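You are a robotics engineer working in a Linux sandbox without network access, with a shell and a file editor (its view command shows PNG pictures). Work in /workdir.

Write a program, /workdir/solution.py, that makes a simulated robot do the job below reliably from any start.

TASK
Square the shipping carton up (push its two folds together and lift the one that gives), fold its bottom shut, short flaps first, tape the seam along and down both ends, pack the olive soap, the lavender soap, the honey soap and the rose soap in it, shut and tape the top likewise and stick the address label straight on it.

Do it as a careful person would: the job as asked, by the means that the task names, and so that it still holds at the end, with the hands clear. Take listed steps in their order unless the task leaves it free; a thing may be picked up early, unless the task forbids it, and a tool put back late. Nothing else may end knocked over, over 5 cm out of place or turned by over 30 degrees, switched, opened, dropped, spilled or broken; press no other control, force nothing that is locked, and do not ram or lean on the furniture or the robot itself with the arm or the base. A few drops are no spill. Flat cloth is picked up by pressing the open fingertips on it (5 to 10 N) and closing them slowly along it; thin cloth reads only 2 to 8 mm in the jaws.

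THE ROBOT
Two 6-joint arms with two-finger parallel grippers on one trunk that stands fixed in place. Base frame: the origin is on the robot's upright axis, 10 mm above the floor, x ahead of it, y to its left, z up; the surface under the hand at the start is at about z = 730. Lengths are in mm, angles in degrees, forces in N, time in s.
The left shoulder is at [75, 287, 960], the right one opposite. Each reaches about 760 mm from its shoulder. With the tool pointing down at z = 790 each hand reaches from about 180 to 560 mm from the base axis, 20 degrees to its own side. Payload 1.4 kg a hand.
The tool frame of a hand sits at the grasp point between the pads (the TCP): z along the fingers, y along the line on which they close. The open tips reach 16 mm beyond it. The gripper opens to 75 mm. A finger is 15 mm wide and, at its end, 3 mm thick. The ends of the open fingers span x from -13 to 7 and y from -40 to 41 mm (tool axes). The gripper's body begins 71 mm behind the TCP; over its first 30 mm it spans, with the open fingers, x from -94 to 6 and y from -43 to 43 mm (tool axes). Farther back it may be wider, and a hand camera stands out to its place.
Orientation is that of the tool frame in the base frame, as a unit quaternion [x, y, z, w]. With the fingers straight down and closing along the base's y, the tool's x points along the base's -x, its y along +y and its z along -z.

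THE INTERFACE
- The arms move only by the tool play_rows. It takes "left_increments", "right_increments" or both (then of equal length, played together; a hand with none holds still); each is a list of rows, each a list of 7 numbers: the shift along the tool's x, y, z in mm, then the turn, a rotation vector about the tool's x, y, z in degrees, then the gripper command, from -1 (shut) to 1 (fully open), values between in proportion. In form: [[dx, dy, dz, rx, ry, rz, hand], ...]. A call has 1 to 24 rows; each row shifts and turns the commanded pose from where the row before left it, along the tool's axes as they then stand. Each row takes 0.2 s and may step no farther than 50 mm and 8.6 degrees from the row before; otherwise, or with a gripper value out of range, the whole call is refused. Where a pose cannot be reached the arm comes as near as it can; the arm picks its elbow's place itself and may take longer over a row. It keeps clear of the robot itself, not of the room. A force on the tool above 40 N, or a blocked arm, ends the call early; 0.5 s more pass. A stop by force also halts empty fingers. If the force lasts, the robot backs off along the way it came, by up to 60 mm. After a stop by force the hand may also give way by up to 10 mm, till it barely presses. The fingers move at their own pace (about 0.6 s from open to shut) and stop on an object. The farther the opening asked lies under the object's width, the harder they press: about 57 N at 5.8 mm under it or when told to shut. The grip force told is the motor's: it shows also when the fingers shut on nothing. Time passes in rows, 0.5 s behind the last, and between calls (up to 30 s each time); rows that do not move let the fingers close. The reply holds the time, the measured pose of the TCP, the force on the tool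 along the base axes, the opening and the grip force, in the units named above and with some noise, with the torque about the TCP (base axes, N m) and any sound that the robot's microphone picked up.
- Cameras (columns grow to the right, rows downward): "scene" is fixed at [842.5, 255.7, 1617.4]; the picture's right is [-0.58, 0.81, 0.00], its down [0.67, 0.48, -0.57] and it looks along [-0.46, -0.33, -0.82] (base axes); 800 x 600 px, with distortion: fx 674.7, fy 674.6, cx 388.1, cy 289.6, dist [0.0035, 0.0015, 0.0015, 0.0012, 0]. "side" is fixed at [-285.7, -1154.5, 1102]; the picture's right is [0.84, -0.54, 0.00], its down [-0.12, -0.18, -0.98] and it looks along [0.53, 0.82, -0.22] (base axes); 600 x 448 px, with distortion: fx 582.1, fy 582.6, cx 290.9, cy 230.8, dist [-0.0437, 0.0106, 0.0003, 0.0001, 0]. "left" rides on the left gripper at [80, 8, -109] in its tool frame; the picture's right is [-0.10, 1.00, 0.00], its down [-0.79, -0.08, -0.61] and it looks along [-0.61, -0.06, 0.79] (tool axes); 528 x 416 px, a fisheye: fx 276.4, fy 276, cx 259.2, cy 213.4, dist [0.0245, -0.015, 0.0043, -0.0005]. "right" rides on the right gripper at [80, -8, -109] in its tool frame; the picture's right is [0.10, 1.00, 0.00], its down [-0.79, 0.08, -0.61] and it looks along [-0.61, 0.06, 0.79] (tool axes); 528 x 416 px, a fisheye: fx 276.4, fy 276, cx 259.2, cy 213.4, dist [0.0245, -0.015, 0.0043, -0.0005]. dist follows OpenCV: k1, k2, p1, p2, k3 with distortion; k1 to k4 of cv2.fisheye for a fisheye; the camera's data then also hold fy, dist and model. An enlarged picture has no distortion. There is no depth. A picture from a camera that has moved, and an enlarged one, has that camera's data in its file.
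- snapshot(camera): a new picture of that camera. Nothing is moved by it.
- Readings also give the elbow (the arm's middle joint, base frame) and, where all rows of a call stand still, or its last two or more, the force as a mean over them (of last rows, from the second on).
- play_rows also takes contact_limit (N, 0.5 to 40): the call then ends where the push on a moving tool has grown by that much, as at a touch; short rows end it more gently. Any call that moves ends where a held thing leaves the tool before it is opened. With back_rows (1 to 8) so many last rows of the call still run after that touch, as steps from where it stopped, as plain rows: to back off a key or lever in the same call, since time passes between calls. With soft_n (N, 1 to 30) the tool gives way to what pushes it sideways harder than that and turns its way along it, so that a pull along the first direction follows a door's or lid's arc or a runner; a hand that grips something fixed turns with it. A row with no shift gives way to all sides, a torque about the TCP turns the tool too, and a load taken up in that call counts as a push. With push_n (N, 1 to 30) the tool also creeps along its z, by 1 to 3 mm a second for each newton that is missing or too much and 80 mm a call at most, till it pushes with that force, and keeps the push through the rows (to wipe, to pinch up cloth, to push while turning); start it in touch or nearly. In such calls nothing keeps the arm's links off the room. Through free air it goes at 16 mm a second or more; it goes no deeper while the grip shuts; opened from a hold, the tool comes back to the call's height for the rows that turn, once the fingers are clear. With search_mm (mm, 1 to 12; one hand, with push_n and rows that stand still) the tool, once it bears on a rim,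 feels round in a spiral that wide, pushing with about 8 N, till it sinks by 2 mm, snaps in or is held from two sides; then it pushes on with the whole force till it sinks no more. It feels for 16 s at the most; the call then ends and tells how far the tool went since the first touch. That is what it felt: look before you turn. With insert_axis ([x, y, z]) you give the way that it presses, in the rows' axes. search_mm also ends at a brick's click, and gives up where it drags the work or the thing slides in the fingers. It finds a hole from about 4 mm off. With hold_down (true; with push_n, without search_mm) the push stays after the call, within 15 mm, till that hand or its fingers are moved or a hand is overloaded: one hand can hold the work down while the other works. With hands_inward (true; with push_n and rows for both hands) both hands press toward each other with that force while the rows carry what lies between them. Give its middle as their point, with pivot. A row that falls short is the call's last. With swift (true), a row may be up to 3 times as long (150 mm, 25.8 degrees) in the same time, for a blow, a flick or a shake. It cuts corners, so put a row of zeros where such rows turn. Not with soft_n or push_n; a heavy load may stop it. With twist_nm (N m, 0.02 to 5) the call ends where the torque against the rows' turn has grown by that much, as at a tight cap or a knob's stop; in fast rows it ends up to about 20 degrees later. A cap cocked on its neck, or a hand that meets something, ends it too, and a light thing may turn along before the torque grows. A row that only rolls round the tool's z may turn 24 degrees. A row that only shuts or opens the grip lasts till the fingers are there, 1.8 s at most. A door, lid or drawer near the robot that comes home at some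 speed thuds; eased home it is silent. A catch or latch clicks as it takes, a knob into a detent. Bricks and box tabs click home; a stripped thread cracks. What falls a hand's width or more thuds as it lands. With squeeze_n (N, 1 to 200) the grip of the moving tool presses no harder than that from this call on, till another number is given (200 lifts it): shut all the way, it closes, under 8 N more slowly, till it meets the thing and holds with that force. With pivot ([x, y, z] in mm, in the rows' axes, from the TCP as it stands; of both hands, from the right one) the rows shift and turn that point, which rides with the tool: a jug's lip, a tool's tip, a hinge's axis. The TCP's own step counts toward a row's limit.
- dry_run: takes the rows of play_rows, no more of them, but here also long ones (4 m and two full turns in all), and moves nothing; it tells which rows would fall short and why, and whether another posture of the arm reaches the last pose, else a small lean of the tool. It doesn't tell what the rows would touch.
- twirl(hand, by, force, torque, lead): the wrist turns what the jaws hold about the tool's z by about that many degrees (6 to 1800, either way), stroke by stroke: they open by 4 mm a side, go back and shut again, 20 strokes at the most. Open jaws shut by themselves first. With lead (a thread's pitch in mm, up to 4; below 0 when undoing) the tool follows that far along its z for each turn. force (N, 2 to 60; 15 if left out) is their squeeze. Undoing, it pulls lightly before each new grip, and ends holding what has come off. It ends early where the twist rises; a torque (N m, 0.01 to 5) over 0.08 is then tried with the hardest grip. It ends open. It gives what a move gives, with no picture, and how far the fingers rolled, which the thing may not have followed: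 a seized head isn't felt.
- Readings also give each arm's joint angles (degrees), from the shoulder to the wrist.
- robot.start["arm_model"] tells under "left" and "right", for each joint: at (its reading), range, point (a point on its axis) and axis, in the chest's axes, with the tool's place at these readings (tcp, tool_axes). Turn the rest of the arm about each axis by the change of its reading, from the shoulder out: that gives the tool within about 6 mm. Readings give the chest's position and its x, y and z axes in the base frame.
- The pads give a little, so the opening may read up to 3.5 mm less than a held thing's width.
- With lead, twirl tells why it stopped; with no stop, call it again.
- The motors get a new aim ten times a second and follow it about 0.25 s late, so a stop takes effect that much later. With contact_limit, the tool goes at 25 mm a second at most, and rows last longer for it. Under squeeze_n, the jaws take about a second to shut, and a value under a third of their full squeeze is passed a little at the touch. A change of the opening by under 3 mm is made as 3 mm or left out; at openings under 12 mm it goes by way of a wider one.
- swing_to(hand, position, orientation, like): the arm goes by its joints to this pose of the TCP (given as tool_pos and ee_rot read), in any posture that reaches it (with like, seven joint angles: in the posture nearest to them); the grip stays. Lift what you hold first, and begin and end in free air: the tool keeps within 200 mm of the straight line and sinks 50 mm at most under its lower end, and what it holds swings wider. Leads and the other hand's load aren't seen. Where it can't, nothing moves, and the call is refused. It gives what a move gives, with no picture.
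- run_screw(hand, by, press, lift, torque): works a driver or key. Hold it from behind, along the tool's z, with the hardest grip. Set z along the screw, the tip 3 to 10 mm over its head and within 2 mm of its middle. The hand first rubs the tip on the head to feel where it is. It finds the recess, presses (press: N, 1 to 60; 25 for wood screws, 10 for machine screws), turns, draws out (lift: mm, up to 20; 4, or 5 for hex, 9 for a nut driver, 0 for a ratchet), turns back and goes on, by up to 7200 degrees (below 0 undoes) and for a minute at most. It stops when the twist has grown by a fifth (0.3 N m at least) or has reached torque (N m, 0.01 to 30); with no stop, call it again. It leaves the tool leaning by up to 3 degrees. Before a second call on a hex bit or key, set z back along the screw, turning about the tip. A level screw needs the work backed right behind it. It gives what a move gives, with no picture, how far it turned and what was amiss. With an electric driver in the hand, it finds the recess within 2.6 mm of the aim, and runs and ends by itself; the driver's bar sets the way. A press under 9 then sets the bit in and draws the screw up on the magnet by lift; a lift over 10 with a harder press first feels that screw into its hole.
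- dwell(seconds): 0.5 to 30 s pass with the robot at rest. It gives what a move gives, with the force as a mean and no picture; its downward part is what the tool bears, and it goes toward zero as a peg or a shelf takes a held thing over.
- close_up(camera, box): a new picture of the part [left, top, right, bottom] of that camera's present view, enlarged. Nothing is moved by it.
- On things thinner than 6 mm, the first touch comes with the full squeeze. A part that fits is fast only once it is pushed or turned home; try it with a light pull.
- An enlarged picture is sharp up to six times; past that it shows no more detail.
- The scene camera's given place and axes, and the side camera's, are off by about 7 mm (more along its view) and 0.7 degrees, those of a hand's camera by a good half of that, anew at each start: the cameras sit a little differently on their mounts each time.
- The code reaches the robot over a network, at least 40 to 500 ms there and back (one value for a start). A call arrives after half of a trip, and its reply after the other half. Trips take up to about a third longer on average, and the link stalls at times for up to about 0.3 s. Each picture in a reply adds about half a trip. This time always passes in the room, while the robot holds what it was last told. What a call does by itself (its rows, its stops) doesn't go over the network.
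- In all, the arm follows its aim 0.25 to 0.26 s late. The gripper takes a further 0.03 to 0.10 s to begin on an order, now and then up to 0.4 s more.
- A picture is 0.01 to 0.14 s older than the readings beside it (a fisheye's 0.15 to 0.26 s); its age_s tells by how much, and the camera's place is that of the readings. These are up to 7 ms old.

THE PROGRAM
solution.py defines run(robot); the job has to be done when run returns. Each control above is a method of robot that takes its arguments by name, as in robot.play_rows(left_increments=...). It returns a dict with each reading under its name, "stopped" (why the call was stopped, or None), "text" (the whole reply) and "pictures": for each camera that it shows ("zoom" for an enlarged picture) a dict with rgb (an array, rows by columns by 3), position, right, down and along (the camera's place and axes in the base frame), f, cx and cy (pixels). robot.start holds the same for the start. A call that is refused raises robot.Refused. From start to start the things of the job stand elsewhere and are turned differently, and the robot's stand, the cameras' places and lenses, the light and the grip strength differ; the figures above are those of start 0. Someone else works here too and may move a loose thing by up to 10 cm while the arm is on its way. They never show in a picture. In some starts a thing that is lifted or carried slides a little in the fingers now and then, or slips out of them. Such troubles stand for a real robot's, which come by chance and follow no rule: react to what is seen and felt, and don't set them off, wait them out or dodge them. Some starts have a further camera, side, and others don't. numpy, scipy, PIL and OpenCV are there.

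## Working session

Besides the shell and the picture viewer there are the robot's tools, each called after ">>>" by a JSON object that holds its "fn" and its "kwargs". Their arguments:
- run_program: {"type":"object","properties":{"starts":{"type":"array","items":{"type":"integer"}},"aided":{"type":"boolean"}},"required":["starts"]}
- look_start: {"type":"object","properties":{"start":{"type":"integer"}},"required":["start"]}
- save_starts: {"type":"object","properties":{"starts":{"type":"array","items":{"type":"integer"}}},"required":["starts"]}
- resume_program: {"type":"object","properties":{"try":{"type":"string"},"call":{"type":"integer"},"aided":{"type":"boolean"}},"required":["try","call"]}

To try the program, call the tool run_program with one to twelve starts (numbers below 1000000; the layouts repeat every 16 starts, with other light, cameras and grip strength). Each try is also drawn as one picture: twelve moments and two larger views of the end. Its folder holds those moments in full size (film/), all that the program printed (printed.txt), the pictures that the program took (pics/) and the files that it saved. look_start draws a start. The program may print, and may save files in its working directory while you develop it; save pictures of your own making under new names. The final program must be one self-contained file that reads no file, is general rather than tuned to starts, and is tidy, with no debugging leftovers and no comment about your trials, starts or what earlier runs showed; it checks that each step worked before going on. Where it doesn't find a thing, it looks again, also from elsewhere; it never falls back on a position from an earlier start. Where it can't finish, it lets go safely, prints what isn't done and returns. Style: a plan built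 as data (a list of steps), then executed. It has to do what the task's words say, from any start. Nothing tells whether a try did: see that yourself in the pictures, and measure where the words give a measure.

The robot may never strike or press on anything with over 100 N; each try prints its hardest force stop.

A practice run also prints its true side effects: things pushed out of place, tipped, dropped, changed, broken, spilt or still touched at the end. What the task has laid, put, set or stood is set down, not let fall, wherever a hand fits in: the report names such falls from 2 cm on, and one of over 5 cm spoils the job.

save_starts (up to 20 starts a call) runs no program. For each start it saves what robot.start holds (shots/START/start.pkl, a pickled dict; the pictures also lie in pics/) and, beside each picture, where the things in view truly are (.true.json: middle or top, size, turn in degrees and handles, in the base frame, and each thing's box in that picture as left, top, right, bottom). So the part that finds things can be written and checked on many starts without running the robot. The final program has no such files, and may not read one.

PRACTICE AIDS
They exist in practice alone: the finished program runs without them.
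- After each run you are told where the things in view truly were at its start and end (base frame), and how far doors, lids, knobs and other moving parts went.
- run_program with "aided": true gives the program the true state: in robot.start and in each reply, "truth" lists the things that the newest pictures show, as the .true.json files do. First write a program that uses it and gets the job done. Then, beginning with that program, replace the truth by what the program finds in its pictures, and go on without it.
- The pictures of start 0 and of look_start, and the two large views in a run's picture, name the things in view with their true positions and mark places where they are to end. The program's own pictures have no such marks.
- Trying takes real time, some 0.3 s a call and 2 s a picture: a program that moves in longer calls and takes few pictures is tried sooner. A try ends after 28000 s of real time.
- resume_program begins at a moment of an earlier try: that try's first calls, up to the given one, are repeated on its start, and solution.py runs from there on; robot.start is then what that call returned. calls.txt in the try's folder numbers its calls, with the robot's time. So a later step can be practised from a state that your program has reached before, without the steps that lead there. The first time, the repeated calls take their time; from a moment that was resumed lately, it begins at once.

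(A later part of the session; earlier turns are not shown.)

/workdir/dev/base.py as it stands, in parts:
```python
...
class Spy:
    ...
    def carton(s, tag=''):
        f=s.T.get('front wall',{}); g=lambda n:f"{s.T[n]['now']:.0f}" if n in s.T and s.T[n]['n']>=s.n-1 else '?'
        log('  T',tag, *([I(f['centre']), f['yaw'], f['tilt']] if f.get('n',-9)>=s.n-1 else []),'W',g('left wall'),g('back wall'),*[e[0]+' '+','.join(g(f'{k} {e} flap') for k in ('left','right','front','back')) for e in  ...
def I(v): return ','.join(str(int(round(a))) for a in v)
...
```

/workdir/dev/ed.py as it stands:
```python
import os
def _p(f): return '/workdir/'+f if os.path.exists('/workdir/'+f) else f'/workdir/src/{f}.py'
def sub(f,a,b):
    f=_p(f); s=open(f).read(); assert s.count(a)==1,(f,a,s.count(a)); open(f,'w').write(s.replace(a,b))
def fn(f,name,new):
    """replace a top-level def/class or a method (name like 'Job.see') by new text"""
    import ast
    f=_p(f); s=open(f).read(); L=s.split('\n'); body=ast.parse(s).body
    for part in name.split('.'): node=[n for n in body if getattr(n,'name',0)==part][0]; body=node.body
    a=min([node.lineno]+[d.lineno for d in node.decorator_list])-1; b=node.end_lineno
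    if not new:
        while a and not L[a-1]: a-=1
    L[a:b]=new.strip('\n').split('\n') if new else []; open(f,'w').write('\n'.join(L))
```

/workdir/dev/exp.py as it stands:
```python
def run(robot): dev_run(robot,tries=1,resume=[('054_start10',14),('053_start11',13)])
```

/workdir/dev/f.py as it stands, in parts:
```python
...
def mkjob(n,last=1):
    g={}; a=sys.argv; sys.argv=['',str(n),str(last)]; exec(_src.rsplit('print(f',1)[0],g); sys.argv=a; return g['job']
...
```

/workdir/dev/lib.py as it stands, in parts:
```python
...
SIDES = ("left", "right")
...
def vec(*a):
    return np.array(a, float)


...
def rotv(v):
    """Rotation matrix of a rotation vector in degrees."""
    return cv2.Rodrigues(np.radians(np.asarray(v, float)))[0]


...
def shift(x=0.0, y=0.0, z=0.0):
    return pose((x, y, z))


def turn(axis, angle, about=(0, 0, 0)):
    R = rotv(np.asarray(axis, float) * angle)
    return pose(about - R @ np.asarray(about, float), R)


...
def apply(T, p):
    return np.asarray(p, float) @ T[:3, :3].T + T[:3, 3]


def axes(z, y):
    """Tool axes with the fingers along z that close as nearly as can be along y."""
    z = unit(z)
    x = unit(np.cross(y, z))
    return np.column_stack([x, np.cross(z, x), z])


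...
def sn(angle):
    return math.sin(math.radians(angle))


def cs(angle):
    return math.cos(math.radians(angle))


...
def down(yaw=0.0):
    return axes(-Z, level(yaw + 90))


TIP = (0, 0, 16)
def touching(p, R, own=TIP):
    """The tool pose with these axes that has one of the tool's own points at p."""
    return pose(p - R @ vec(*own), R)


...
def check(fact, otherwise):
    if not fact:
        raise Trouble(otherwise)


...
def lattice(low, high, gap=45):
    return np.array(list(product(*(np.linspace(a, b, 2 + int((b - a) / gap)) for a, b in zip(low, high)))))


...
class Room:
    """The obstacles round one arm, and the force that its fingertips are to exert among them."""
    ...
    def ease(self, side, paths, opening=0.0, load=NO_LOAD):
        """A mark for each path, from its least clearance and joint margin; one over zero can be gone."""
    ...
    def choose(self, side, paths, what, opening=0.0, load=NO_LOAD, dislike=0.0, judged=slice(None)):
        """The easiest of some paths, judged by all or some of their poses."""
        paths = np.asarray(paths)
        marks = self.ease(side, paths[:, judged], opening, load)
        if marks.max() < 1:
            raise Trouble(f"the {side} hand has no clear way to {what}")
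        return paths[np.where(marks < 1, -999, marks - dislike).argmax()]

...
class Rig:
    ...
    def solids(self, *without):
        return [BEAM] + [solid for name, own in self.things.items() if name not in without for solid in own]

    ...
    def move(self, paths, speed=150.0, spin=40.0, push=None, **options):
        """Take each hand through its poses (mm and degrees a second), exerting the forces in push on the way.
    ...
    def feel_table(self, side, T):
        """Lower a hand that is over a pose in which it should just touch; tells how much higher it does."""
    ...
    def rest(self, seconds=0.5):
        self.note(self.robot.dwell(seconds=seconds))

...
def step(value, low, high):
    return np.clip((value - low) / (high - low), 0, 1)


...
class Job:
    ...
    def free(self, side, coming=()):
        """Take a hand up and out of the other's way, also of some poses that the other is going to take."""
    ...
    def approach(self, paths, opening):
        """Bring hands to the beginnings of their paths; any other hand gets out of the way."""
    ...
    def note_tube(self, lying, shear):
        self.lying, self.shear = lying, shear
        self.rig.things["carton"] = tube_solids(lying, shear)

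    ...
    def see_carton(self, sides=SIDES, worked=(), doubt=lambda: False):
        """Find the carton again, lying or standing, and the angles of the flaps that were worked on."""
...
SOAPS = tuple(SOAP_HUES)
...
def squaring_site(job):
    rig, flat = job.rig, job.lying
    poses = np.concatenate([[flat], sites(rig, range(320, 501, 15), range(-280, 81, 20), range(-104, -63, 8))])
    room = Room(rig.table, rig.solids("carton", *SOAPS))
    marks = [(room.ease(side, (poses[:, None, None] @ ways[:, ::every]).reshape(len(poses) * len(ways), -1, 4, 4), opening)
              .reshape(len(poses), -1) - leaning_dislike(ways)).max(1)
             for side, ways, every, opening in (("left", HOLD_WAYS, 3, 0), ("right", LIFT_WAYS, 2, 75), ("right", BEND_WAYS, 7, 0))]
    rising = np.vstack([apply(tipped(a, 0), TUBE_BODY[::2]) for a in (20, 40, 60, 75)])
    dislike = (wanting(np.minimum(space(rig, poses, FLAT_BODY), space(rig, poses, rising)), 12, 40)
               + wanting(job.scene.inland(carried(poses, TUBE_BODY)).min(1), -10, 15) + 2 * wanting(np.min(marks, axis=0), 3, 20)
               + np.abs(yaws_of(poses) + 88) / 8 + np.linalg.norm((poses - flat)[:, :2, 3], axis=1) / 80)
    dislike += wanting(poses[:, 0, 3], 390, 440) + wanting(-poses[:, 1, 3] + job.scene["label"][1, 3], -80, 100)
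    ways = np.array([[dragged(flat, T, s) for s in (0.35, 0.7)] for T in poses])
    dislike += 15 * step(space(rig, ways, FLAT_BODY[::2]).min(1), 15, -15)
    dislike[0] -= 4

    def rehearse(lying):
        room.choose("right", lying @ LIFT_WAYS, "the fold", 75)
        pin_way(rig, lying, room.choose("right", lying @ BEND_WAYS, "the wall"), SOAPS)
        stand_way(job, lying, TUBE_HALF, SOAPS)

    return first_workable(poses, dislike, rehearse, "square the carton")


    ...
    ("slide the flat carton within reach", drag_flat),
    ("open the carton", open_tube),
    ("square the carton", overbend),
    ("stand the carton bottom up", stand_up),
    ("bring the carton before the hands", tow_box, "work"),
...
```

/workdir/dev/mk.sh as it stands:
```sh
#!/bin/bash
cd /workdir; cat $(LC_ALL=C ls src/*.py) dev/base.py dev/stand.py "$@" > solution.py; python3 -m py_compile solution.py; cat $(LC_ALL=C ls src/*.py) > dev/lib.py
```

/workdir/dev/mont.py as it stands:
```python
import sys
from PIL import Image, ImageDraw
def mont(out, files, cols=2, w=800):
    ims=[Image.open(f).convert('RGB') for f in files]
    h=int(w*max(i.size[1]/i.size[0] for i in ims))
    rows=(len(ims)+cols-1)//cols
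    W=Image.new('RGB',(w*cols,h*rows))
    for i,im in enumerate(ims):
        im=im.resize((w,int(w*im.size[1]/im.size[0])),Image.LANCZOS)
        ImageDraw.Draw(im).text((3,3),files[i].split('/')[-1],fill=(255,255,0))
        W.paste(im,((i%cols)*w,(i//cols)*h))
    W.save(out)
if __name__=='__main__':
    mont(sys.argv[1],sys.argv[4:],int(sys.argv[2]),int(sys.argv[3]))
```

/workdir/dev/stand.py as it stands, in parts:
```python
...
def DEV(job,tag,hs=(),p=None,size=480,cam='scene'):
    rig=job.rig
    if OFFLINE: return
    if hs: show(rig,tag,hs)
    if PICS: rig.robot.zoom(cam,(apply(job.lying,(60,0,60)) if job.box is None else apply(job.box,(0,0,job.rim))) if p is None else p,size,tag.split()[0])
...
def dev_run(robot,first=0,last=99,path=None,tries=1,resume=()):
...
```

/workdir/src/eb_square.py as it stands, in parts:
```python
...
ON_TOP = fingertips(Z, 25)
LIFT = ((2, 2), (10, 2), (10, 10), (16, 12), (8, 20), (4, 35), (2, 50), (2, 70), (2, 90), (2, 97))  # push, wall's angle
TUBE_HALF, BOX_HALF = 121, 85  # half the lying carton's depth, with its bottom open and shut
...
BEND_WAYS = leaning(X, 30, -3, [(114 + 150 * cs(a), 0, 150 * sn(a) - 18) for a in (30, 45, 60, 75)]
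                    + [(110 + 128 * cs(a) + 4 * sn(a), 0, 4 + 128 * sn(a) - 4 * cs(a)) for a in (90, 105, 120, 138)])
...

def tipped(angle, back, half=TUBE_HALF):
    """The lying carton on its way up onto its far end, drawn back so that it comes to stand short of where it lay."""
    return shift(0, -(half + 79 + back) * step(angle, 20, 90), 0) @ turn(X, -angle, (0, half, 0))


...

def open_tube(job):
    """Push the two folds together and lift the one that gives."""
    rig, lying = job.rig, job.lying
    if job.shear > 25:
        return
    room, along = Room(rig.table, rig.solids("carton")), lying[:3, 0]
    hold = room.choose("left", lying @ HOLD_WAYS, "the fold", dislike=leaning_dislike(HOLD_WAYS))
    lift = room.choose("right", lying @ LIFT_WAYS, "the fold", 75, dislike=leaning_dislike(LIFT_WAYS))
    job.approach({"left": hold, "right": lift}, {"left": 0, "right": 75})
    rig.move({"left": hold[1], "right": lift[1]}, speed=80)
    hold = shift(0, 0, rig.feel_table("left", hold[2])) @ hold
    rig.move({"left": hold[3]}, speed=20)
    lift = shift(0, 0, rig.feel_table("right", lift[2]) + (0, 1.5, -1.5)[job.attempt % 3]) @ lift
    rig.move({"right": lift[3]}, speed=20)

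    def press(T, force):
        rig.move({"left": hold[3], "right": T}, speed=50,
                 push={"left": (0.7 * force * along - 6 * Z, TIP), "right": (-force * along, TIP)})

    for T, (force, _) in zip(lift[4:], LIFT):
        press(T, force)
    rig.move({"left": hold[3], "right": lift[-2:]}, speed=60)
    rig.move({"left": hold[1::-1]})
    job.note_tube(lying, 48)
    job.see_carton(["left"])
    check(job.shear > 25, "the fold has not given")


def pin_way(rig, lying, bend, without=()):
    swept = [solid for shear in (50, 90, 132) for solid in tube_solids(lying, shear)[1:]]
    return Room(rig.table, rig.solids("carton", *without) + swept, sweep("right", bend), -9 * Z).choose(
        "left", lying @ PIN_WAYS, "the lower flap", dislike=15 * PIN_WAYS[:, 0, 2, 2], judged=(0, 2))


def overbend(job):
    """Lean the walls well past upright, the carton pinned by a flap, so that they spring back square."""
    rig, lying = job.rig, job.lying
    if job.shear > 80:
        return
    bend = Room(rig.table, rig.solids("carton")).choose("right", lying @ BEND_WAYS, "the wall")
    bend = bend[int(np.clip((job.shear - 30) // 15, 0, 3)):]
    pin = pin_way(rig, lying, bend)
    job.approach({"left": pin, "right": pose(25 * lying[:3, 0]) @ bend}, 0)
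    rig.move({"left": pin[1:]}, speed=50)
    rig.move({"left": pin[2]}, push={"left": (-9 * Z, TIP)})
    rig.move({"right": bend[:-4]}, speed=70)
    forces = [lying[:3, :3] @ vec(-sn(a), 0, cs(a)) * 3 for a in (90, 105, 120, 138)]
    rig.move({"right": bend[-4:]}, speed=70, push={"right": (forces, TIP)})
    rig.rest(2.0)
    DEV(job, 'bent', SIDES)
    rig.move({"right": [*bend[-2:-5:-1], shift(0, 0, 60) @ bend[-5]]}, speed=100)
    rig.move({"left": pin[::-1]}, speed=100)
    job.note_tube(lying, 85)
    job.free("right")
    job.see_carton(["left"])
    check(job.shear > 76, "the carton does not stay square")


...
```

```bash
cd /workdir && python3 - <<'E'
import sys,re; sys.path.insert(0,'dev')
from ed import *
s=open('src/eb_square.py').read()
a=s.index('LIFT = (('); b=s.index('def tipped')
s=s[:a]+'''LIFT = ((2, 2), (10, 2), (10, 10), (16, 12), (8, 20), (4, 35), (2, 50), (2, 70), (2, 90))  # push from the side, wall's angle
BEND = ((10, 97), (10, 105), (7, 115), (5, 125), (4, 138))  # push from above, wall's angle
TUBE_HALF, BOX_HALF = 121, 85  # half the lying carton's depth, with its bottom open and shut


def leaning(out, stops, pitches):
    """Ways of a fingertip that closes across a fold, the hand leaning away from the carton.

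    A stop tells the fingertip's x and z, how far out it is from the hand's middle, and the hand's tilt."""
    return np.array([[touching(vec(x, 0, z), rotv(X * pitch) @ axes(-out * sn(tilt) - Z * cs(tilt), way * out), (0, way * across, 16))
                      for x, z, across, tilt in stops] for pitch in pitches for way in (1, -1)])


def leaning_dislike(ways):
    return 20 * np.abs(ways[:, 0, 1, 2])


def lift_ways(shear):
    """The outer one of the open fingers lifts the fold; past upright, the inner one presses the top wall down."""
    x, z = (270, 0) if shear < 15 else (130 + 150 * cs(shear), 150 * sn(shear) - 12)
    stops = [(x, z + 60), (x, z + 14), (x, z), (x - 3, z + 9)]
    stops += [(102 + 150 * cs(a), 4 + 150 * sn(a) - 20 * step(a, 25, 90)) for a in (max(a, shear) for _, a in LIFT)]
    return leaning(X, [(*stop, 39, 20) for stop in stops]
                   + [(40 + 150 * cs(a), 8 + 150 * sn(a), -39, 20 * step(a, 135, 97)) for _, a in BEND], (0, -8, 8))


HOLD_WAYS = leaning(-X, [(x, z, 3, 28) for x, z in ((-135, 60), (-124, 14), (-124, 0), (-118, 1))], (0, -8, 8, 16))
LIFT_WAYS = lift_ways(2)


'''+s[b:]
open('src/eb_square.py','w').write(s)
fn('eb_square','pin_way',''); fn('eb_square','overbend','')
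fn('eb_square','open_tube','''def square_up(job):
    """Push the two folds together, lift the one that gives, and take it well past upright, so that it springs back square."""
    rig, lying, flat = job.rig, job.lying, job.shear < 15
    if job.shear > 76:
        return
    room, along = Room(rig.table, rig.solids("carton")), lying[:3, 0]
    hold = room.choose("left", lying @ HOLD_WAYS, "the fold", dislike=leaning_dislike(HOLD_WAYS))
    lift = room.choose("right", lying @ lift_ways(2 if flat else job.shear), "the fold", 75, dislike=leaning_dislike(LIFT_WAYS))
    job.approach({"left": hold, "right": lift}, {"left": 0, "right": 75})
    rig.move({"left": hold[1], "right": lift[1]}, speed=80)
    hold = shift(0, 0, rig.feel_table("left", hold[2])) @ hold
    rig.move({"left": hold[3]}, speed=20)
    if flat:
        lift = shift(0, 0, rig.feel_table("right", lift[2]) + (0, 1.5, -1.5)[job.attempt % 3]) @ lift
    rig.move({"right": lift[3]}, speed=20)
    for T, (force, angle) in zip(lift[4:], LIFT):
        force = force if flat or angle > job.shear else 2
        rig.move({"left": hold[3], "right": T}, speed=50,
                 push={"left": (0.7 * force * along - 6 * Z, TIP), "right": (-force * along, TIP)})
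    bend, forces = lift[-len(BEND):], np.array([-force * Z for force, _ in BEND])
    inner = (0, -39 * np.sign(bend[0][:3, 1] @ along), 16)
    rig.move({"right": bend[0]}, speed=50, push={"right": (forces[0], inner)})
    DEV(job, 'pressed', SIDES)
    rig.move({"left": hold[1::-1]})
    job.note_tube(lying, 97)
    job.free("left", bend)
    rig.move({"right": bend}, speed=50, push={"right": (forces, inner)})
    rig.rest(2.0)
    DEV(job, 'bent', SIDES)
    rig.move({"right": [*shift(0, 0, 3) @ bend[::-1], shift(0, 0, 70) @ bend[0]]}, speed=70)
    job.note_tube(lying, 85)
    job.free("right")
    job.see_carton(["left"])
    check(job.shear > 76, "the carton does not stay square" if job.shear > 15 else "the fold has not given")
''')
sub('z_plan','''    ("open the carton", open_tube),
    ("square the carton", overbend),
''','''    ("square the carton up", square_up),
''')
sub('k_site','''(("left", HOLD_WAYS, 3, 0), ("right", LIFT_WAYS, 2, 75), ("right", BEND_WAYS, 7, 0))]''','''(("left", HOLD_WAYS, [0, 2], 0), ("right", LIFT_WAYS, [0, 2, 10, 13, 17], 75))]''')
sub('k_site','ways[:, ::every]','ways[:, judged]'); sub('k_site','side, ways, every, opening','side, ways, judged, opening')
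sub('k_site','''for a in (20, 40, 60, 75)])''','''for a in (20, 40, 60, 75)]
                       + [apply(shift(-110) @ turn(Y, -140), lattice((0, -121, 0), (150, 121, 0), 30))])''')
sub('k_site','''        room.choose("right", lying @ LIFT_WAYS, "the fold", 75)
        pin_way(rig, lying, room.choose("right", lying @ BEND_WAYS, "the wall"), SOAPS)
''','''        room.choose("left", lying @ HOLD_WAYS, "the fold")
        room.choose("right", lying @ LIFT_WAYS, "the fold", 75)
''')
sub('k_site','390, 440)','340, 400)')
E
grep -n "^def step" -A4 src/*.py; dev/mk.sh dev/exp.py; cd dev; cat > t9.py <<'E'
from f import *
for L in sys.argv[1:]:
    job=mkjob(L); rig=job.rig; o=[]; S.log=lambda *a:o.extend(a); t0=time.time(); T=squaring_site(job); room = Room(rig.table, rig.solids("carton", *SOAPS))
    m=[room.ease(s,T@w,op) for s,w,op in(("left", HOLD_WAYS, 0), ("right", LIFT_WAYS, 75))]
    print(L,*o[2:],'hl',I([a.max() for a in m]),(m[0]-leaning_dislike(HOLD_WAYS)).argmax()//2,f'{time.time()-t0:.0f}s')
E
(python3 t9.py 0 1 2 3 4 5 6 7 & python3 t9.py 8 9 10 11 12 13 14 15; wait)
```

```text
src/d_see.py:8:def step(value, low, high):
src/d_see.py-9-    return np.clip((value - low) / (high - low), 0, 1)
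src/d_see.py-10-
src/d_see.py-11-
src/d_see.py-12-def corners(solid):
8 395,-140 -72 d 12 hl 23,23 0 4s
9 410,0 -80 d 18 hl 23,17 0 3s
10 395,-160 -72 d 4 hl 23,23 0 3s
11 410,-180 -88 d 3 hl 23,23 0 3s
12 485,-140 -96 d 9 hl 23,22 2 3s
13 380,-160 -64 d 27 1 hl 23,15 0 4s
14 395,-40 -64 d 11 hl 23,21 0 3s
15 395,-80 -88 d 14 hl 23,23 0 4s
0 380,-120 -64 d 20 hl 23,23 0 4s
1 425,-160 -88 d 7 hl 23,23 0 4s
2 440,-100 -80 d 5 hl 23,23 0 3s
3 380,-200 -88 d 9 hl 23,23 0 3s
4 380,-100 -64 d 9 hl 23,22 0 3s
5 395,-220 -96 d 14 hl 23,23 0 3s
6 410,-220 -96 d 4 hl 23,23 2 3s
7 395,-80 -72 d 4 hl 23,21 0 3s
```

```bash
cd /workdir && cat src/dd_things.py; sed -n 1,135p src/d_see.py
```

```text
# ---------------------------------------------------------------- the things on the table
# Each has a frame on the table's top.

HERE = np.eye(4)


def drum(middle, radius, low, high):
    return [block(pose((*middle, 0), rotv(Z * a)), (-radius, -0.26 * radius, low), (radius, 0.26 * radius, high))
            for a in range(0, 180, 30)]


# The flat carton: the origin lies under the middle of its lower long wall, x points to the fold that gives.
FLAT = [block(HERE, (-111, -121, 0), (261, 121, 10))]
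# The tape gun: the origin lies under its handle, x points to the roller.
GUN_RED = [block(HERE, (-74, -11.5, 13), (51, 11.5, 45))] + drum((115, 25), 36, 49, 55)
GUN_ROLL = drum((115, 25), 54, 5, 53)
GUN = [GUN_RED[0], block(HERE, (55, -31, 0), (170, 80, 55)), block(HERE, (170, -46, 0), (233, 14, 55))]
# The label: x runs along it toward the feeder's back; its first 24 mm hang free.
LABEL = [block(HERE, (-45, -30, 74.5), (45, 30, 75.5))]
FEEDER = LABEL + [block(HERE, (-14, -59, 0), (92, 59, 75)), block(HERE, (-22, -50, 70), (-14, 50, 75))]
LEAFLET = [block(turn(Z, way) @ shift(-96, 0, 0) @ turn(Y, 20), (0, -210, 0), (5, 210, 282)) for way in (0, 180)]
SOAP = [block(HERE, (-44, -26.5, 0), (44, 26.5, 33))]
SOAP_HUES = {"olive": 103, "lavender": -64, "honey": 83, "rose": -8}
WALLS = [block(HERE, (-900, 0, -700), (1500, 400, 1500)), block(HERE, (840, -1500, -700), (1500, 0, 1500))]


class Kind:
    """How a rigid thing looks: pairs of a colour and the solids that have it, where to cut them, how they may be turned."""

    def __init__(self, solids, looks, heights, yaws):
        self.solids, self.looks, self.heights, self.yaws = solids, looks, heights, yaws


KINDS = {
    "leaflet": Kind(LEAFLET, [(paper_look, LEAFLET[:1])], (10, 70, 130, 190, 250), range(-60, 61, 4)),
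    "carton": Kind(FLAT, [(card_look, FLAT)], (6,), range(-150, 30, 5)),
    "gun": Kind(GUN, [(red_look, GUN_RED), (roll_look, GUN_ROLL)], (35, 51), range(0, 360, 10)),
    "label": Kind(FEEDER, [(paper_look, LABEL)], (75,), range(-90, 90, 10)),
    **{name: Kind(SOAP, [(soap_look, SOAP)], (8, 28), range(-90, 90, 10)) for name in SOAP_HUES},
}


def soap_name(views, soap):
    ends = apply(soap, grid((-38, -30, 30, 38), (-16, 0, 16), 26))
    colour = np.zeros(2)
    for view in views:
        sure = view.sample(ends, view.clear) * (view.place[2, 3] - soap[2, 3])**2 / apart(view.place, soap)[0]**3
        colour += [(view.sample(ends, tint) * sure).sum() for tint in view.tints[:2]]
    return min(SOAP_HUES, key=lambda name: abs(wrap(SOAP_HUES[name] - heading(colour))))


class Scene:
    """Where the things lie, as last seen."""

    def __init__(self, rig):
        self.rig, self.places, self.corner, self.casts = rig, {}, None, {}

    def __getitem__(self, name):
        return self.places[name]

    def note(self, name, place, solids=None):
        self.places[name] = place
        self.rig.things[name] = moved(solids or KINDS[name].solids, place)

    def forget(self, name):
        self.rig.things.pop(name, None)

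    def inland(self, points):
        """How far points lie inside the table's edges."""
        p = apply(inv(self.corner), points)
        return np.minimum.reduce([p[..., 0], 840 - p[..., 0], -p[..., 1], 1390 + p[..., 1]])

    def on_table(self, eye, rays):
        return self.inland(eye + rays * (self.rig.table - eye[2]) / np.minimum(rays[..., 2:], -1e-3)) > 8

    def layers(self, name, views, look, middle=None):
        others = [solid for other, own in self.rig.things.items() if other not in (name, "walls") for solid in own]
        return [evidence(view, look, others, middle, self.on_table) for view in views]

    def find_table(self, views):
        self.casts = {side: colour_cast([view for view in views if view.side == side], self.rig.table) for side in SIDES}
        for view in views:
            view.tints = tints(view, self.casts[view.side])
        self.corner = table_corner(views, self.rig.table, [])
        self.note("walls", self.corner, WALLS)

    def place_of(self, name, views, near):
        kind, where = KINDS[name], {}
        middle = None if near is None else near[:3, 3] + kind.heights[0] * Z
        shapes = [(self.layers(name, views, look, middle), solids) for look, solids in kind.looks]
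        if near is not None:
            where["area"] = np.add.outer(near[:2, 3], (-130, 130))
        place, shown, amiss = settle(views, shapes, search(views, shapes, kind.heights, self.rig.table, yaws=kind.yaws, **where))
        log_fit(self, name, views, near, place, shown, amiss)
        return place if shown > 0.35 and amiss < 0.2 * shown else None

    def find(self, name, views, near=None):
        """Note where a thing is, anywhere or near a pose; tells whether it was found."""
        for _ in SOAP_HUES:
            place = self.place_of(name, views, near)
            if place is None:
                break
            found = soap_name(views, place) if name in SOAP_HUES else name
            self.note(found, place)
            if found == name:
                return True
        return False


# ---------------------------------------------------------------- seeing

CUBE = np.array(list(product((-1, 1), repeat=3)), float)


def step(value, low, high):
    return np.clip((value - low) / (high - low), 0, 1)


def corners(solid):
    return apply(inv(solid[0]), CUBE * solid[1])


def moved(solids, place):
    return [(inside @ inv(place), half) for inside, half in solids]


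def entry(eye, rays, solids):
    """After how many of their lengths rays first meet one of the solids."""
    first = np.full(rays.shape[:-1], np.inf)
    for inside, half in solids:
        start, along = apply(inside, eye), 1 / (rays @ inside[:3, :3].T + 1e-12)
        near, far = (-start * along - half * np.abs(along)).max(-1), (-start * along + half * np.abs(along)).min(-1)
        first = np.where((near < far) & (far > 0), np.minimum(first, near), first)
    return first


def tints(view, cast):
    """Redness, yellowness and brightness of each pixel, all against the bare table's."""
    light = np.log(cv2.GaussianBlur(view.rgb.astype(np.float32), (0, 0), 0.6) + 10)
    unclipped = step(light.max(-1), 5.58, 5.5)
    red, yellow = (light[..., k] - light[..., k + 1] - cast[k] * unclipped for k in (0, 1))
    table = light[..., 1][(view.clear > 0.9) & (red + yellow < -0.03) & (red < 0.03)]
    return red, yellow, light[..., 1] - (np.percentile(table, 60) if table.size > 500 else 4.8)


def colour_cast(views, table):
    """By how much a camera shows the table redder and yellower than it is."""
    points = grid(np.arange(400, 650, 8), np.arange(-450, 300, 8), table)
    seen = np.vstack([np.stack([view.sample(points, tint) for tint in tints(view, (0, 0))], -1)
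                      [view.sample(points, view.clear) > 0.9] for view in views])
    warmth = seen[:, 0] + seen[:, 1]
    return np.median(seen[warmth < np.percentile(warmth, 15) + 0.08, :2], axis=0) - (-0.04, -0.11)


def card_look(red, yellow, bright):
    shade = np.clip(bright, -0.6, 0)
    return 2 * step(red + yellow + 0.3 * shade, 0.05, 0.28) * step(yellow + 0.1 * shade, 0.02, 0.12) * step(red, -0.05, 0) - 1


def soap_look(red, yellow, bright):
    shade = np.minimum(bright, 0)
    return 2 * np.maximum.reduce([step(red + 0.3 * shade, 0.03, 0.12), step(yellow + 0.3 * shade, 0.02, 0.2),
                                  step(red - yellow, 0.17, 0.27), step(bright, 0.3, 0.6)]) - 1


def paper_look(red, yellow, bright):
    return (2 * step(bright, 0.1, 0.5) - 1) * step(np.maximum(red, yellow), 0.14, 0.07)


def red_look(red, yellow, bright):
    own = step(red - np.abs(yellow), 0.1, 0.35)
    return own - (1 - own) * step(yellow, 0.25, 0.1)


def roll_look(red, yellow, bright):
    return 2 * np.maximum(step(red + yellow, 0.1, 0.45), step(bright, 0.4, 0.7)) - 1


def table_look(red, yellow, bright):
    return 2 * step(red + yellow, 0.08, -0.06) - 1


def note_robot(view, mount):
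    """Mark the pixels that the robot itself does not fill."""
    size = view.rgb.shape[1::-1]
    eye, tool = view.place[:3, 3], view.place @ inv(mount)
    view.sparse_rays = view.rays(grid(np.arange(1.5, size[0], 4), np.arange(1.5, size[1], 4), 0)[..., :2].swapaxes(0, 1))
    joints, _, load = view.arms[OTHER[view.side]]
    centres, radii = bulk(OTHER[view.side], joints, load)
    clear = ~hidden(eye, eye + 2000 * view.sparse_rays.reshape(-1, 3), (centres, radii + 12))
    clear = clear.reshape(view.sparse_rays.shape[:2]) & np.isinf(entry(eye, view.sparse_rays, [BEAM]))
    clear &= np.isinf(entry(eye, view.sparse_rays, [block(tool, (-100, -92, -220), (14, 92, -61))]))
    clear &= view.sparse_rays @ view.place[:3, 2] > cs(60)
    view.clear = cv2.resize(clear.astype(np.float32), size)
    half = view.arms[view.side][1] / 2
    for s in (-1, 1):
        finger = [(x, s * (half + y), z) for x, thickness, z in (*FINGER, (8, 38, -64)) for y in (0, thickness)]
        outline = cv2.convexHull(view.project(apply(tool, finger)).astype(np.int32))
        cv2.polylines(cv2.fillConvexPoly(view.clear, outline, 0), [outline], True, 0, int(view.focal[0] / 40))


def evidence(view, look, others=(), middle=None, inland=None):
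    """For each pixel: 1 where a thing shows, -1 where it surely is not, 0 where something else may hide it."""
    layer = (look(*view.tints) * view.clear).astype(np.float32)
    eye, rays = view.place[:3, 3], view.sparse_rays
    met = entry(eye, rays, [(inside, half + 3) for inside, half in others])
    seen = np.isinf(met) if middle is None else met > np.linalg.norm(middle - eye)
    plain = np.isinf(met) if inland is None else np.isinf(met) & inland(eye, rays)
    seen, plain = (cv2.resize(mask.astype(np.float32), layer.shape[::-1]) for mask in (seen, plain))
    return seen * np.minimum(layer, layer * (0.3 + 0.7 * plain))


def from_above(views, layers, points):
    """The evidence of several views at a grid of points, the nearer and steeper ones counting more."""
    total, weights = 0, 0.03
    for view, layer in zip(views, layers):
        away = points - view.place[:3, 3]
        weight = 300 * np.abs(away[..., 2]) / (away**2).sum(-1)
        total, weights = total + weight * view.sample(points, layer), weights + weight * view.sample(points, view.clear)
    return (total / weights).astype(np.float32)


def search(views, shapes, heights, table, area=((100, 1000), (-800, 650)), yaws=range(0, 360, 10), cell=5.0):
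    """The pose on the table at which cuts through a thing take in most evidence; shapes pairs layers with solids."""
    reach = int(max(np.linalg.norm(corners(solid)[:, :2], axis=1).max() for _, own in shapes for solid in own) / cell) + 1
    xs, ys = (np.arange(low - reach * cell, high + reach * cell, cell) for low, high in area)
    offsets = cell * np.arange(-reach, reach + 1)
    scores = np.zeros((len(yaws), len(xs), len(ys)))
    for (layers, solids), height in product(shapes, heights):
        seen = from_above(views, layers, grid(xs, ys, table + height))
        for k, yaw in enumerate(yaws):
            cut = step(distance(grid(offsets, offsets, height) @ rotv(Z * yaw), solids), cell / 2, -cell / 2)
            scores[k] += cv2.filter2D(seen, -1, cut, borderType=cv2.BORDER_CONSTANT)
    scores = scores[:, reach:-reach, reach:-reach]
    k, i, j = np.unravel_index(scores.argmax(), scores.shape)
    return pose((xs[i + reach], ys[j + reach], table), rotv(Z * yaws[k]))


class Window:
    """A view's evidence round one point, without the lens's distortion."""

    def __init__(self, view, layer, middle, radius):
```

```bash
cd /workdir && cat > dev/exp.py <<'E'
def run(robot): dev_run(robot,tries=2)
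E
dev/mk.sh dev/exp.py
```

```text
(no output)
```

>>> {"fn": "run_program", "kwargs": {"starts": [11,3,13], "aided": true}}

```text
start 11: the program ran to its end; ended at 248 s after 153 calls; force stops 1, the hardest at 48 N; side effects: none; picture: runs/059_start11/film.png
truly, at the start (base frame, mm): shipping carton middle [442.0, -265.0, 733.0], turned -53.0 degrees; olive soap middle [426.0, -40.0, 748.0], turned 149.0 degrees; shipping carton inside top [411.0, -289.0, 810.0], turned -53.0 degrees; lavender soap middle [389.0, 200.0, 748.0], turned -176.0 degrees; honey soap middle [569.0, 176.0, 748.0], turned 146.0 degrees; rose soap middle [340.0, 56.0, 748.0], turned -107.0 degrees; address label middle [612.0, 9.0, 806.0], turned -130.0 degrees; shipping carton left bottom flap middle [357.0, -285.0, 740.0], turned to 0.0 degrees (shut 90.0, open 0.0); shipping carton left wall middle [421.0, -237.0, 740.0], turned to 2.0 degrees (shut 90.0, open 0.0); shipping carton front bottom flap middle [375.0, -315.0, 733.0], turned to 0.0 degrees (shut 90.0, open 0.0); shipping carton left top flap middle [485.0, -189.0, 740.0], turned to 0.0 degrees (shut 90.0, open 0.0); shipping carton front top flap middle [509.0, -214.0, 733.0], turned to 0.0 degrees (shut 90.0, open 0.0); shipping carton back bottom flap middle [466.0, -435.0, 742.0], turned to 0.0 degrees (shut 90.0, open 0.0); shipping carton back wall middle [533.0, -384.0, 742.0], turned to 178.0 degrees (shut 90.0, open 0.0); shipping carton back top flap middle [600.0, -334.0, 742.0], turned to 0.0 degrees (shut 90.0, open 0.0); shipping carton right bottom flap middle [490.0, -461.0, 736.0], turned to -0.0 degrees (shut 90.0, open 0.0)
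truly, at the end (base frame, mm): olive soap middle [394.0, 306.0, 748.0], turned 170.0 degrees; shipping carton inside top [369.0, -152.0, 810.0], turned -88.0 degrees; lavender soap middle [389.0, 200.0, 748.0], turned -176.0 degrees; honey soap middle [569.0, 176.0, 748.0], turned 146.0 degrees; rose soap middle [340.0, 56.0, 748.0], turned -107.0 degrees; address label middle [612.0, 9.0, 806.0], turned -130.0 degrees; shipping carton back bottom flap middle [331.0, -303.0, 748.0], turned to 0.0 degrees (shut 90.0, open 0.0); shipping carton right bottom flap middle [336.0, -338.0, 738.0], turned to -0.0 degrees (shut 90.0, open 0.0); shipping carton back wall middle [415.0, -300.0, 748.0], turned to 175.9 degrees (shut 90.0, open 0.0); shipping carton right wall middle [416.0, -335.0, 739.0], turned to 4.1 degrees (shut 90.0, open 0.0); shipping carton front bottom flap middle [325.0, -154.0, 733.0], turned to 0.0 degrees (shut 90.0, open 0.0); shipping carton left bottom flap middle [328.0, -118.0, 742.0], turned to 0.0 degrees (shut 90.0, open 0.0); shipping carton back top flap middle [498.0, -297.0, 748.0], turned to 0.0 degrees (shut 90.0, open 0.0); shipping carton right top flap middle [496.0, -332.0, 738.0], turned to -0.0 degrees (shut 90.0, open 0.0); shipping carton left wall middle [407.0, -115.0, 742.0], turned to 4.1 degrees (shut 90.0, open 0.0); shipping carton front top flap middle [493.0, -147.0, 733.0], turned to 0.0 degrees (shut 90.0, open 0.0)
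truly, parts that move: shipping carton left bottom flap turns from 90 (shut) to 0 (open) degrees: 0 at the start, 0 to 0 on the way, 0 at the end; shipping carton left wall turns from 90 (shut) to 0 (open) degrees: 2 at the start, 2 to 93.4 on the way, 4.1 at the end; shipping carton front bottom flap turns from 90 (shut) to 0 (open) degrees: 0 at the start, 0 to 0 on the way, 0 at the end; shipping carton left top flap turns from 90 (shut) to 0 (open) degrees: 0 at the start, 0 to 1.5 on the way, 0.3 at the end; shipping carton front top flap turns from 90 (shut) to 0 (open) degrees: 0 at the start, 0 to 0 on the way, 0 at the end; shipping carton back bottom flap turns from 90 (shut) to 0 (open) degrees: 0 at the start, 0 to 0 on the way, 0 at the end; shipping carton back wall turns from 90 (shut) to 0 (open) degrees: 178 at the start, 86.6 to 178 on the way, 175.9 at the end; shipping carton back top flap turns from 90 (shut) to 0 (open) degrees: 0 at the start, 0 to 0 on the way, 0 at the end

start 3: the program ran to its end; ended at 251 s after 163 calls; force stops 1, the hardest at 46 N; side effects: none; picture: runs/059_start3/film.png
truly, at the start (base frame, mm): olive soap middle [543.0, 121.0, 747.0], turned 179.0 degrees; shipping carton inside top [476.0, -257.0, 809.0], turned -105.0 degrees; lavender soap middle [307.0, -134.0, 747.0], turned -113.0 degrees; honey soap middle [420.0, -49.0, 747.0], turned 175.0 degrees; rose soap middle [399.0, 103.0, 747.0], turned 24.0 degrees; address label middle [560.0, -14.0, 806.0], turned -110.0 degrees; shipping carton left bottom flap middle [446.0, -213.0, 739.0], turned to 0.0 degrees (shut 90.0, open 0.0); shipping carton front bottom flap middle [434.0, -245.0, 733.0], turned to 0.0 degrees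 (shut 90.0, open 0.0); shipping carton back bottom flap middle [395.0, -390.0, 742.0], turned to 0.0 degrees (shut 90.0, open 0.0); shipping carton left wall middle [524.0, -233.0, 739.0], turned to 2.0 degrees (shut 90.0, open 0.0); shipping carton right bottom flap middle [389.0, -425.0, 735.0], turned to -0.0 degrees (shut 90.0, open 0.0); shipping carton back wall middle [476.0, -412.0, 742.0], turned to 178.0 degrees (shut 90.0, open 0.0); shipping carton right wall middle [466.0, -446.0, 735.0], turned to 2.0 degrees (shut 90.0, open 0.0); label feeder middle [595.0, -27.0, 768.0], turned -110.0 degrees; shipping carton left top flap middle [601.0, -254.0, 739.0], turned to 0.0 degrees (shut 90.0, open 0.0); shipping carton front top flap middle [595.0, -289.0, 733.0], turned to 0.0 degrees (shut 90.0, open 0.0)
truly, at the end (base frame, mm): olive soap middle [543.0, 121.0, 747.0], turned 179.0 degrees; shipping carton inside top [383.0, -237.0, 809.0], turned -105.0 degrees; lavender soap middle [322.0, 189.0, 747.0], turned -90.0 degrees; honey soap middle [442.0, 230.0, 747.0], turned 131.0 degrees; rose soap middle [399.0, 103.0, 747.0], turned 24.0 degrees; address label middle [560.0, -14.0, 806.0], turned -110.0 degrees; shipping carton back bottom flap middle [302.0, -370.0, 747.0], turned to 0.0 degrees (shut 90.0, open 0.0); shipping carton left bottom flap middle [353.0, -193.0, 742.0], turned to 0.3 degrees (shut 90.0, open 0.0); shipping carton back wall middle [383.0, -392.0, 747.0], turned to 175.9 degrees (shut 90.0, open 0.0); shipping carton front bottom flap middle [341.0, -226.0, 733.0], turned to 0.0 degrees (shut 90.0, open 0.0); shipping carton right bottom flap middle [297.0, -406.0, 738.0], turned to -0.0 degrees (shut 90.0, open 0.0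); shipping carton right wall middle [374.0, -426.0, 738.0], turned to 4.1 degrees (shut 90.0, open 0.0); shipping carton left wall middle [431.0, -213.0, 742.0], turned to 4.1 degrees (shut 90.0, open 0.0); shipping carton back top flap middle [465.0, -413.0, 747.0], turned to 0.0 degrees (shut 90.0, open 0.0); shipping carton right top flap middle [452.0, -446.0, 738.0], turned to -0.0 degrees (shut 90.0, open 0.0); shipping carton front top flap middle [503.0, -269.0, 733.0], turned to 0.0 degrees (shut 90.0, open 0.0)
truly, parts that move: shipping carton left bottom flap turns from 90 (shut) to 0 (open) degrees: 0 at the start, 0 to 0.3 on the way, 0.3 at the end; shipping carton front bottom flap turns from 90 (shut) to 0 (open) degrees: 0 at the start, 0 to 0 on the way, 0 at the end; shipping carton back bottom flap turns from 90 (shut) to 0 (open) degrees: 0 at the start, 0 to 0 on the way, 0 at the end; shipping carton left wall turns from 90 (shut) to 0 (open) degrees: 2 at the start, 2 to 93.6 on the way, 4.1 at the end; shipping carton right bottom flap turns from 90 (shut) to 0 (open) degrees: -0 at the start, -0 to -0 on the way, -0 at the end; shipping carton back wall turns from 90 (shut) to 0 (open) degrees: 178 at the start, 86.4 to 178 on the way, 175.9 at the end; shipping carton right wall turns from 90 (shut) to 0 (open) degrees: 2 at the start, 2 to 93.6 on the way, 4.1 at the end; shipping carton left top flap turns from 90 (shut) to 0 (open) degrees: 0 at the start, 0 to 1.3 on the way, 0.3 at the end

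start 13: the program ran to its end; ended at 355 s after 217 calls; force stops 2, the hardest at 55 N; side effects: none; picture: runs/059_start13/film.png
truly, at the start (base frame, mm): shipping carton middle [392.0, -241.0, 751.0], turned -9.0 degrees; olive soap middle [334.0, -3.0, 766.0], turned -22.0 degrees; shipping carton inside top [386.0, -280.0, 828.0], turned -9.0 degrees; lavender soap middle [289.0, 152.0, 766.0], turned -20.0 degrees; honey soap middle [448.0, -3.0, 766.0], turned -97.0 degrees; rose soap middle [529.0, 157.0, 766.0], turned 97.0 degrees; address label middle [555.0, -39.0, 824.0], turned -71.0 degrees; shipping carton left top flap middle [370.0, -157.0, 758.0], turned to 0.0 degrees (shut 90.0, open 0.0); shipping carton left wall middle [358.0, -236.0, 758.0], turned to 2.0 degrees (shut 90.0, open 0.0); shipping carton front top flap middle [406.0, -159.0, 751.0], turned to 0.0 degrees (shut 90.0, open 0.0); shipping carton left bottom flap middle [345.0, -315.0, 758.0], turned to 0.0 degrees (shut 90.0, open 0.0); shipping carton front bottom flap middle [379.0, -324.0, 751.0], turned to 0.0 degrees (shut 90.0, open 0.0); label feeder middle [591.0, -27.0, 787.0], turned -71.0 degrees; shipping carton back top flap middle [554.0, -182.0, 760.0], turned to 0.0 degrees (shut 90.0, open 0.0); shipping carton back wall middle [540.0, -265.0, 760.0], turned to 178.0 degrees (shut 90.0, open 0.0); shipping carton back bottom flap middle [527.0, -348.0, 760.0], turned to 0.0 degrees (shut 90.0, open 0.0)
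truly, at the end (base frame, mm): shipping carton middle [366.0, -86.0, 751.0], turned -93.0 degrees; olive soap middle [388.0, 217.0, 766.0], turned 52.0 degrees; shipping carton inside top [327.0, -84.0, 828.0], turned -93.0 degrees; lavender soap middle [289.0, 152.0, 766.0], turned -20.0 degrees; honey soap middle [508.0, 284.0, 766.0], turned -69.0 degrees; rose soap middle [529.0, 157.0, 766.0], turned 97.0 degrees; address label middle [555.0, -39.0, 824.0], turned -71.0 degrees; shipping carton left wall middle [369.0, -33.0, 803.0], turned to 39.6 degrees (shut 90.0, open 0.0); shipping carton back wall middle [361.0, -201.0, 851.0], turned to 140.4 degrees (shut 90.0, open 0.0); shipping carton left bottom flap middle [289.0, -29.0, 803.0], turned to 0.0 degrees (shut 90.0, open 0.0); shipping carton left top flap middle [449.0, -37.0, 802.0], turned to 1.3 degrees (shut 90.0, open 0.0); shipping carton back top flap middle [444.0, -206.0, 851.0], turned to 0.0 degrees (shut 90.0, open 0.0); shipping carton back bottom flap middle [277.0, -197.0, 851.0], turned to 0.0 degrees (shut 90.0, open 0.0); shipping carton right wall middle [358.0, -255.0, 800.0], turned to 39.6 degrees (shut 90.0, open 0.0); shipping carton front bottom flap middle [283.0, -82.0, 751.0], turned to 0.0 degrees (shut 90.0, open 0.0); shipping carton front top flap middle [450.0, -90.0, 751.0], turned to 0.0 degrees (shut 90.0, open 0.0)
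truly, parts that move: shipping carton left top flap turns from 90 (shut) to 0 (open) degrees: 0 at the start, 0 to 1.7 on the way, 1.3 at the end; shipping carton left wall turns from 90 (shut) to 0 (open) degrees: 2 at the start, 2 to 94.2 on the way, 39.6 at the end; shipping carton front top flap turns from 90 (shut) to 0 (open) degrees: 0 at the start, 0 to 0 on the way, 0 at the end; shipping carton left bottom flap turns from 90 (shut) to 0 (open) degrees: 0 at the start, 0 to 0 on the way, 0 at the end; shipping carton front bottom flap turns from 90 (shut) to 0 (open) degrees: 0 at the start, 0 to 0 on the way, 0 at the end; shipping carton back top flap turns from 90 (shut) to 0 (open) degrees: 0 at the start, 0 to 0 on the way, 0 at the end; shipping carton back wall turns from 90 (shut) to 0 (open) degrees: 178 at the start, 85.8 to 178 on the way, 140.4 at the end; shipping carton back bottom flap turns from 90 (shut) to 0 (open) degrees: 0 at the start, 0 to 0 on the way, 0 at the end
```

```bash
cd /workdir && cat dev/logs.sh dev/last.sh; dev/logs.sh 5 3; python3 - <<'E'
import cv2,glob,numpy as np
F=sorted(glob.glob('/workdir/runs/059*/0*.png')); print([f[14:] for f in F])
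ims=[cv2.resize(cv2.imread(f),(400,300)) for f in F][:12]
while len(ims)%4: ims.append(ims[0]*0)
cv2.imwrite('/workdir/dev/m.png',np.vstack([np.hstack(ims[i:i+4]) for i in range(0,len(ims),4)]))
E
```

```text
#!/bin/bash
# usage: logs.sh [from-step] [n last runs]: logs of all starts of the last run(s)
cd /workdir; for N in $(ls runs | cut -d_ -f1 | sort -nu | tail -${2:-1}); do for D in runs/${N}_*; do echo "== $D"; sed -n "/^#${1:-[0-9]*} /,\$p" $D/log.txt | sed 's/ the carton//; s/  */ /g; s/ the / /g; s/heard: //; s/, rip/+/g' | cut -c1-200 | awk '/^#/{printf "\n%s %s %s", $1,$2,$3; next}{printf ";%s",$0}'; echo; done; done
#!/bin/bash
# usage: last.sh [cols width] : prints log of last run and makes montage dev/m.png of saved pictures
cd /workdir; D=$(ls -d runs/* | sort -t/ -k2 -n | tail -1); echo $D; cut -c1-260 $D/log.txt
if [ -n "$1" ]; then python3 dev/mont.py dev/m.png $1 $2 $(ls $D/[0-9]*${3}*.png); fi
== runs/057_start11

== runs/058_start11

== runs/059_start11

#5 [94] 159s; [112] stopped in row 4 (right hand): force on tool passed its limit at 48 N (the readings are from after stop);TROUBLE stopped in row 4 (right hand): force on tool passed its limit at 48 N (the readings are from after stop); commanded pose is now measured one;[133] pressed |l 415,-72,753 e8,-16,9 6d F-2,-1,5 M-4,-4,2 w0.0 |r 433,-270,876 e3,-2,-1 0d F0,0,1 M4,0,1 w74.8;[138] bent |l 304,308,1015 e8,8,-17 3d F0,1,-1 M0,-2,0 w0.0 |r 418,-160,850 e2,-2,-4 1d F-3,-1,0 M5,1,4 w74.8; [145] carton l 405,-153,-88 d -34,-9,-2 a 83 true [4.1] q 58/28; [146] left SHORT: row 4 (row 4: robot's body; short by 9.0 mm and 3.0 degrees); [147] left SHORT: row 1 (row 1: robot's body; short by 19.0 mm and 6.0 degrees); [148] left SHORT: row 1 (row 1: robot's body; short by 20.0 mm and 6.0 degrees); [149] left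 SHORT: row 1 (row 1: robot's body; short by 18.0 mm and 6.0 degrees); [150] left SHORT: row 1 (row 1: robot's body; short by 20.0 mm and 6.0 degrees); [151] left SHORT: row 1 (row 1: robot's body; short by 19.0 mm and 6.0 degrees); [152] left SHORT: row 1 (row 1: robot's body; short by 19.0 mm and 6.0 degrees);TROUBLE an arm cannot follow its way
== runs/059_start13

#5 [195] 322s; [213] stopped in row 3 (right hand): force on tool passed its limit at 52 N (the readings are from after stop);TROUBLE stopped in row 3 (right hand): force on tool passed its limit at 52 N (the readings are from after stop); commanded pose is now measured one; [216] stopped in row 3 (right hand): force on tool passed its limit at 55 N (the readings are from after stop);TROUBLE stopped in row 3 (right hand): force on tool passed its limit at 55 N (the readings are from after stop); commanded pose is now measured one
== runs/059_start3

#5 [111] 172s; [129] stopped in row 3 (right hand): force on tool passed its limit at 46 N (the readings are from after stop);TROUBLE stopped in row 3 (right hand): force on tool passed its limit at 46 N (the readings are from after stop); commanded pose is now measured one;[150] pressed |l 431,-168,755 e7,-21,13 6d F-3,2,4 M-8,5,3 w0.0 |r 394,-360,876 e-1,-1,0 1d F-2,1,0 M3,0,-5 w74.8;[155] bent |l 297,304,1006 e0,4,-25 4d F1,0,1 M-4,-3,1 w0.0 |r 414,-250,850 e-1,-1,-3 1d F-1,0,0 M3,0,6 w74.8; [162] carton l 422,-249,-104 d -32,9,0 a 2 true [4.1] q 94/0;TROUBLE fold has not given
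['059_start11/000_scene_leave.png', '059_start11/001_scene_pressed.png', '059_start11/002_scene_bent.png', '059_start11/003_scene_fail.png', '059_start13/000_scene_leave.png', '059_start13/001_scene_leave.png', '059_start13/002_scene_fail.png', '059_start3/000_scene_leave.png', '059_start3/001_scene_leave.png', '059_start3/002_scene_pressed.png', '059_start3/003_scene_bent.png', '059_start3/004_scene_fail.png']
```

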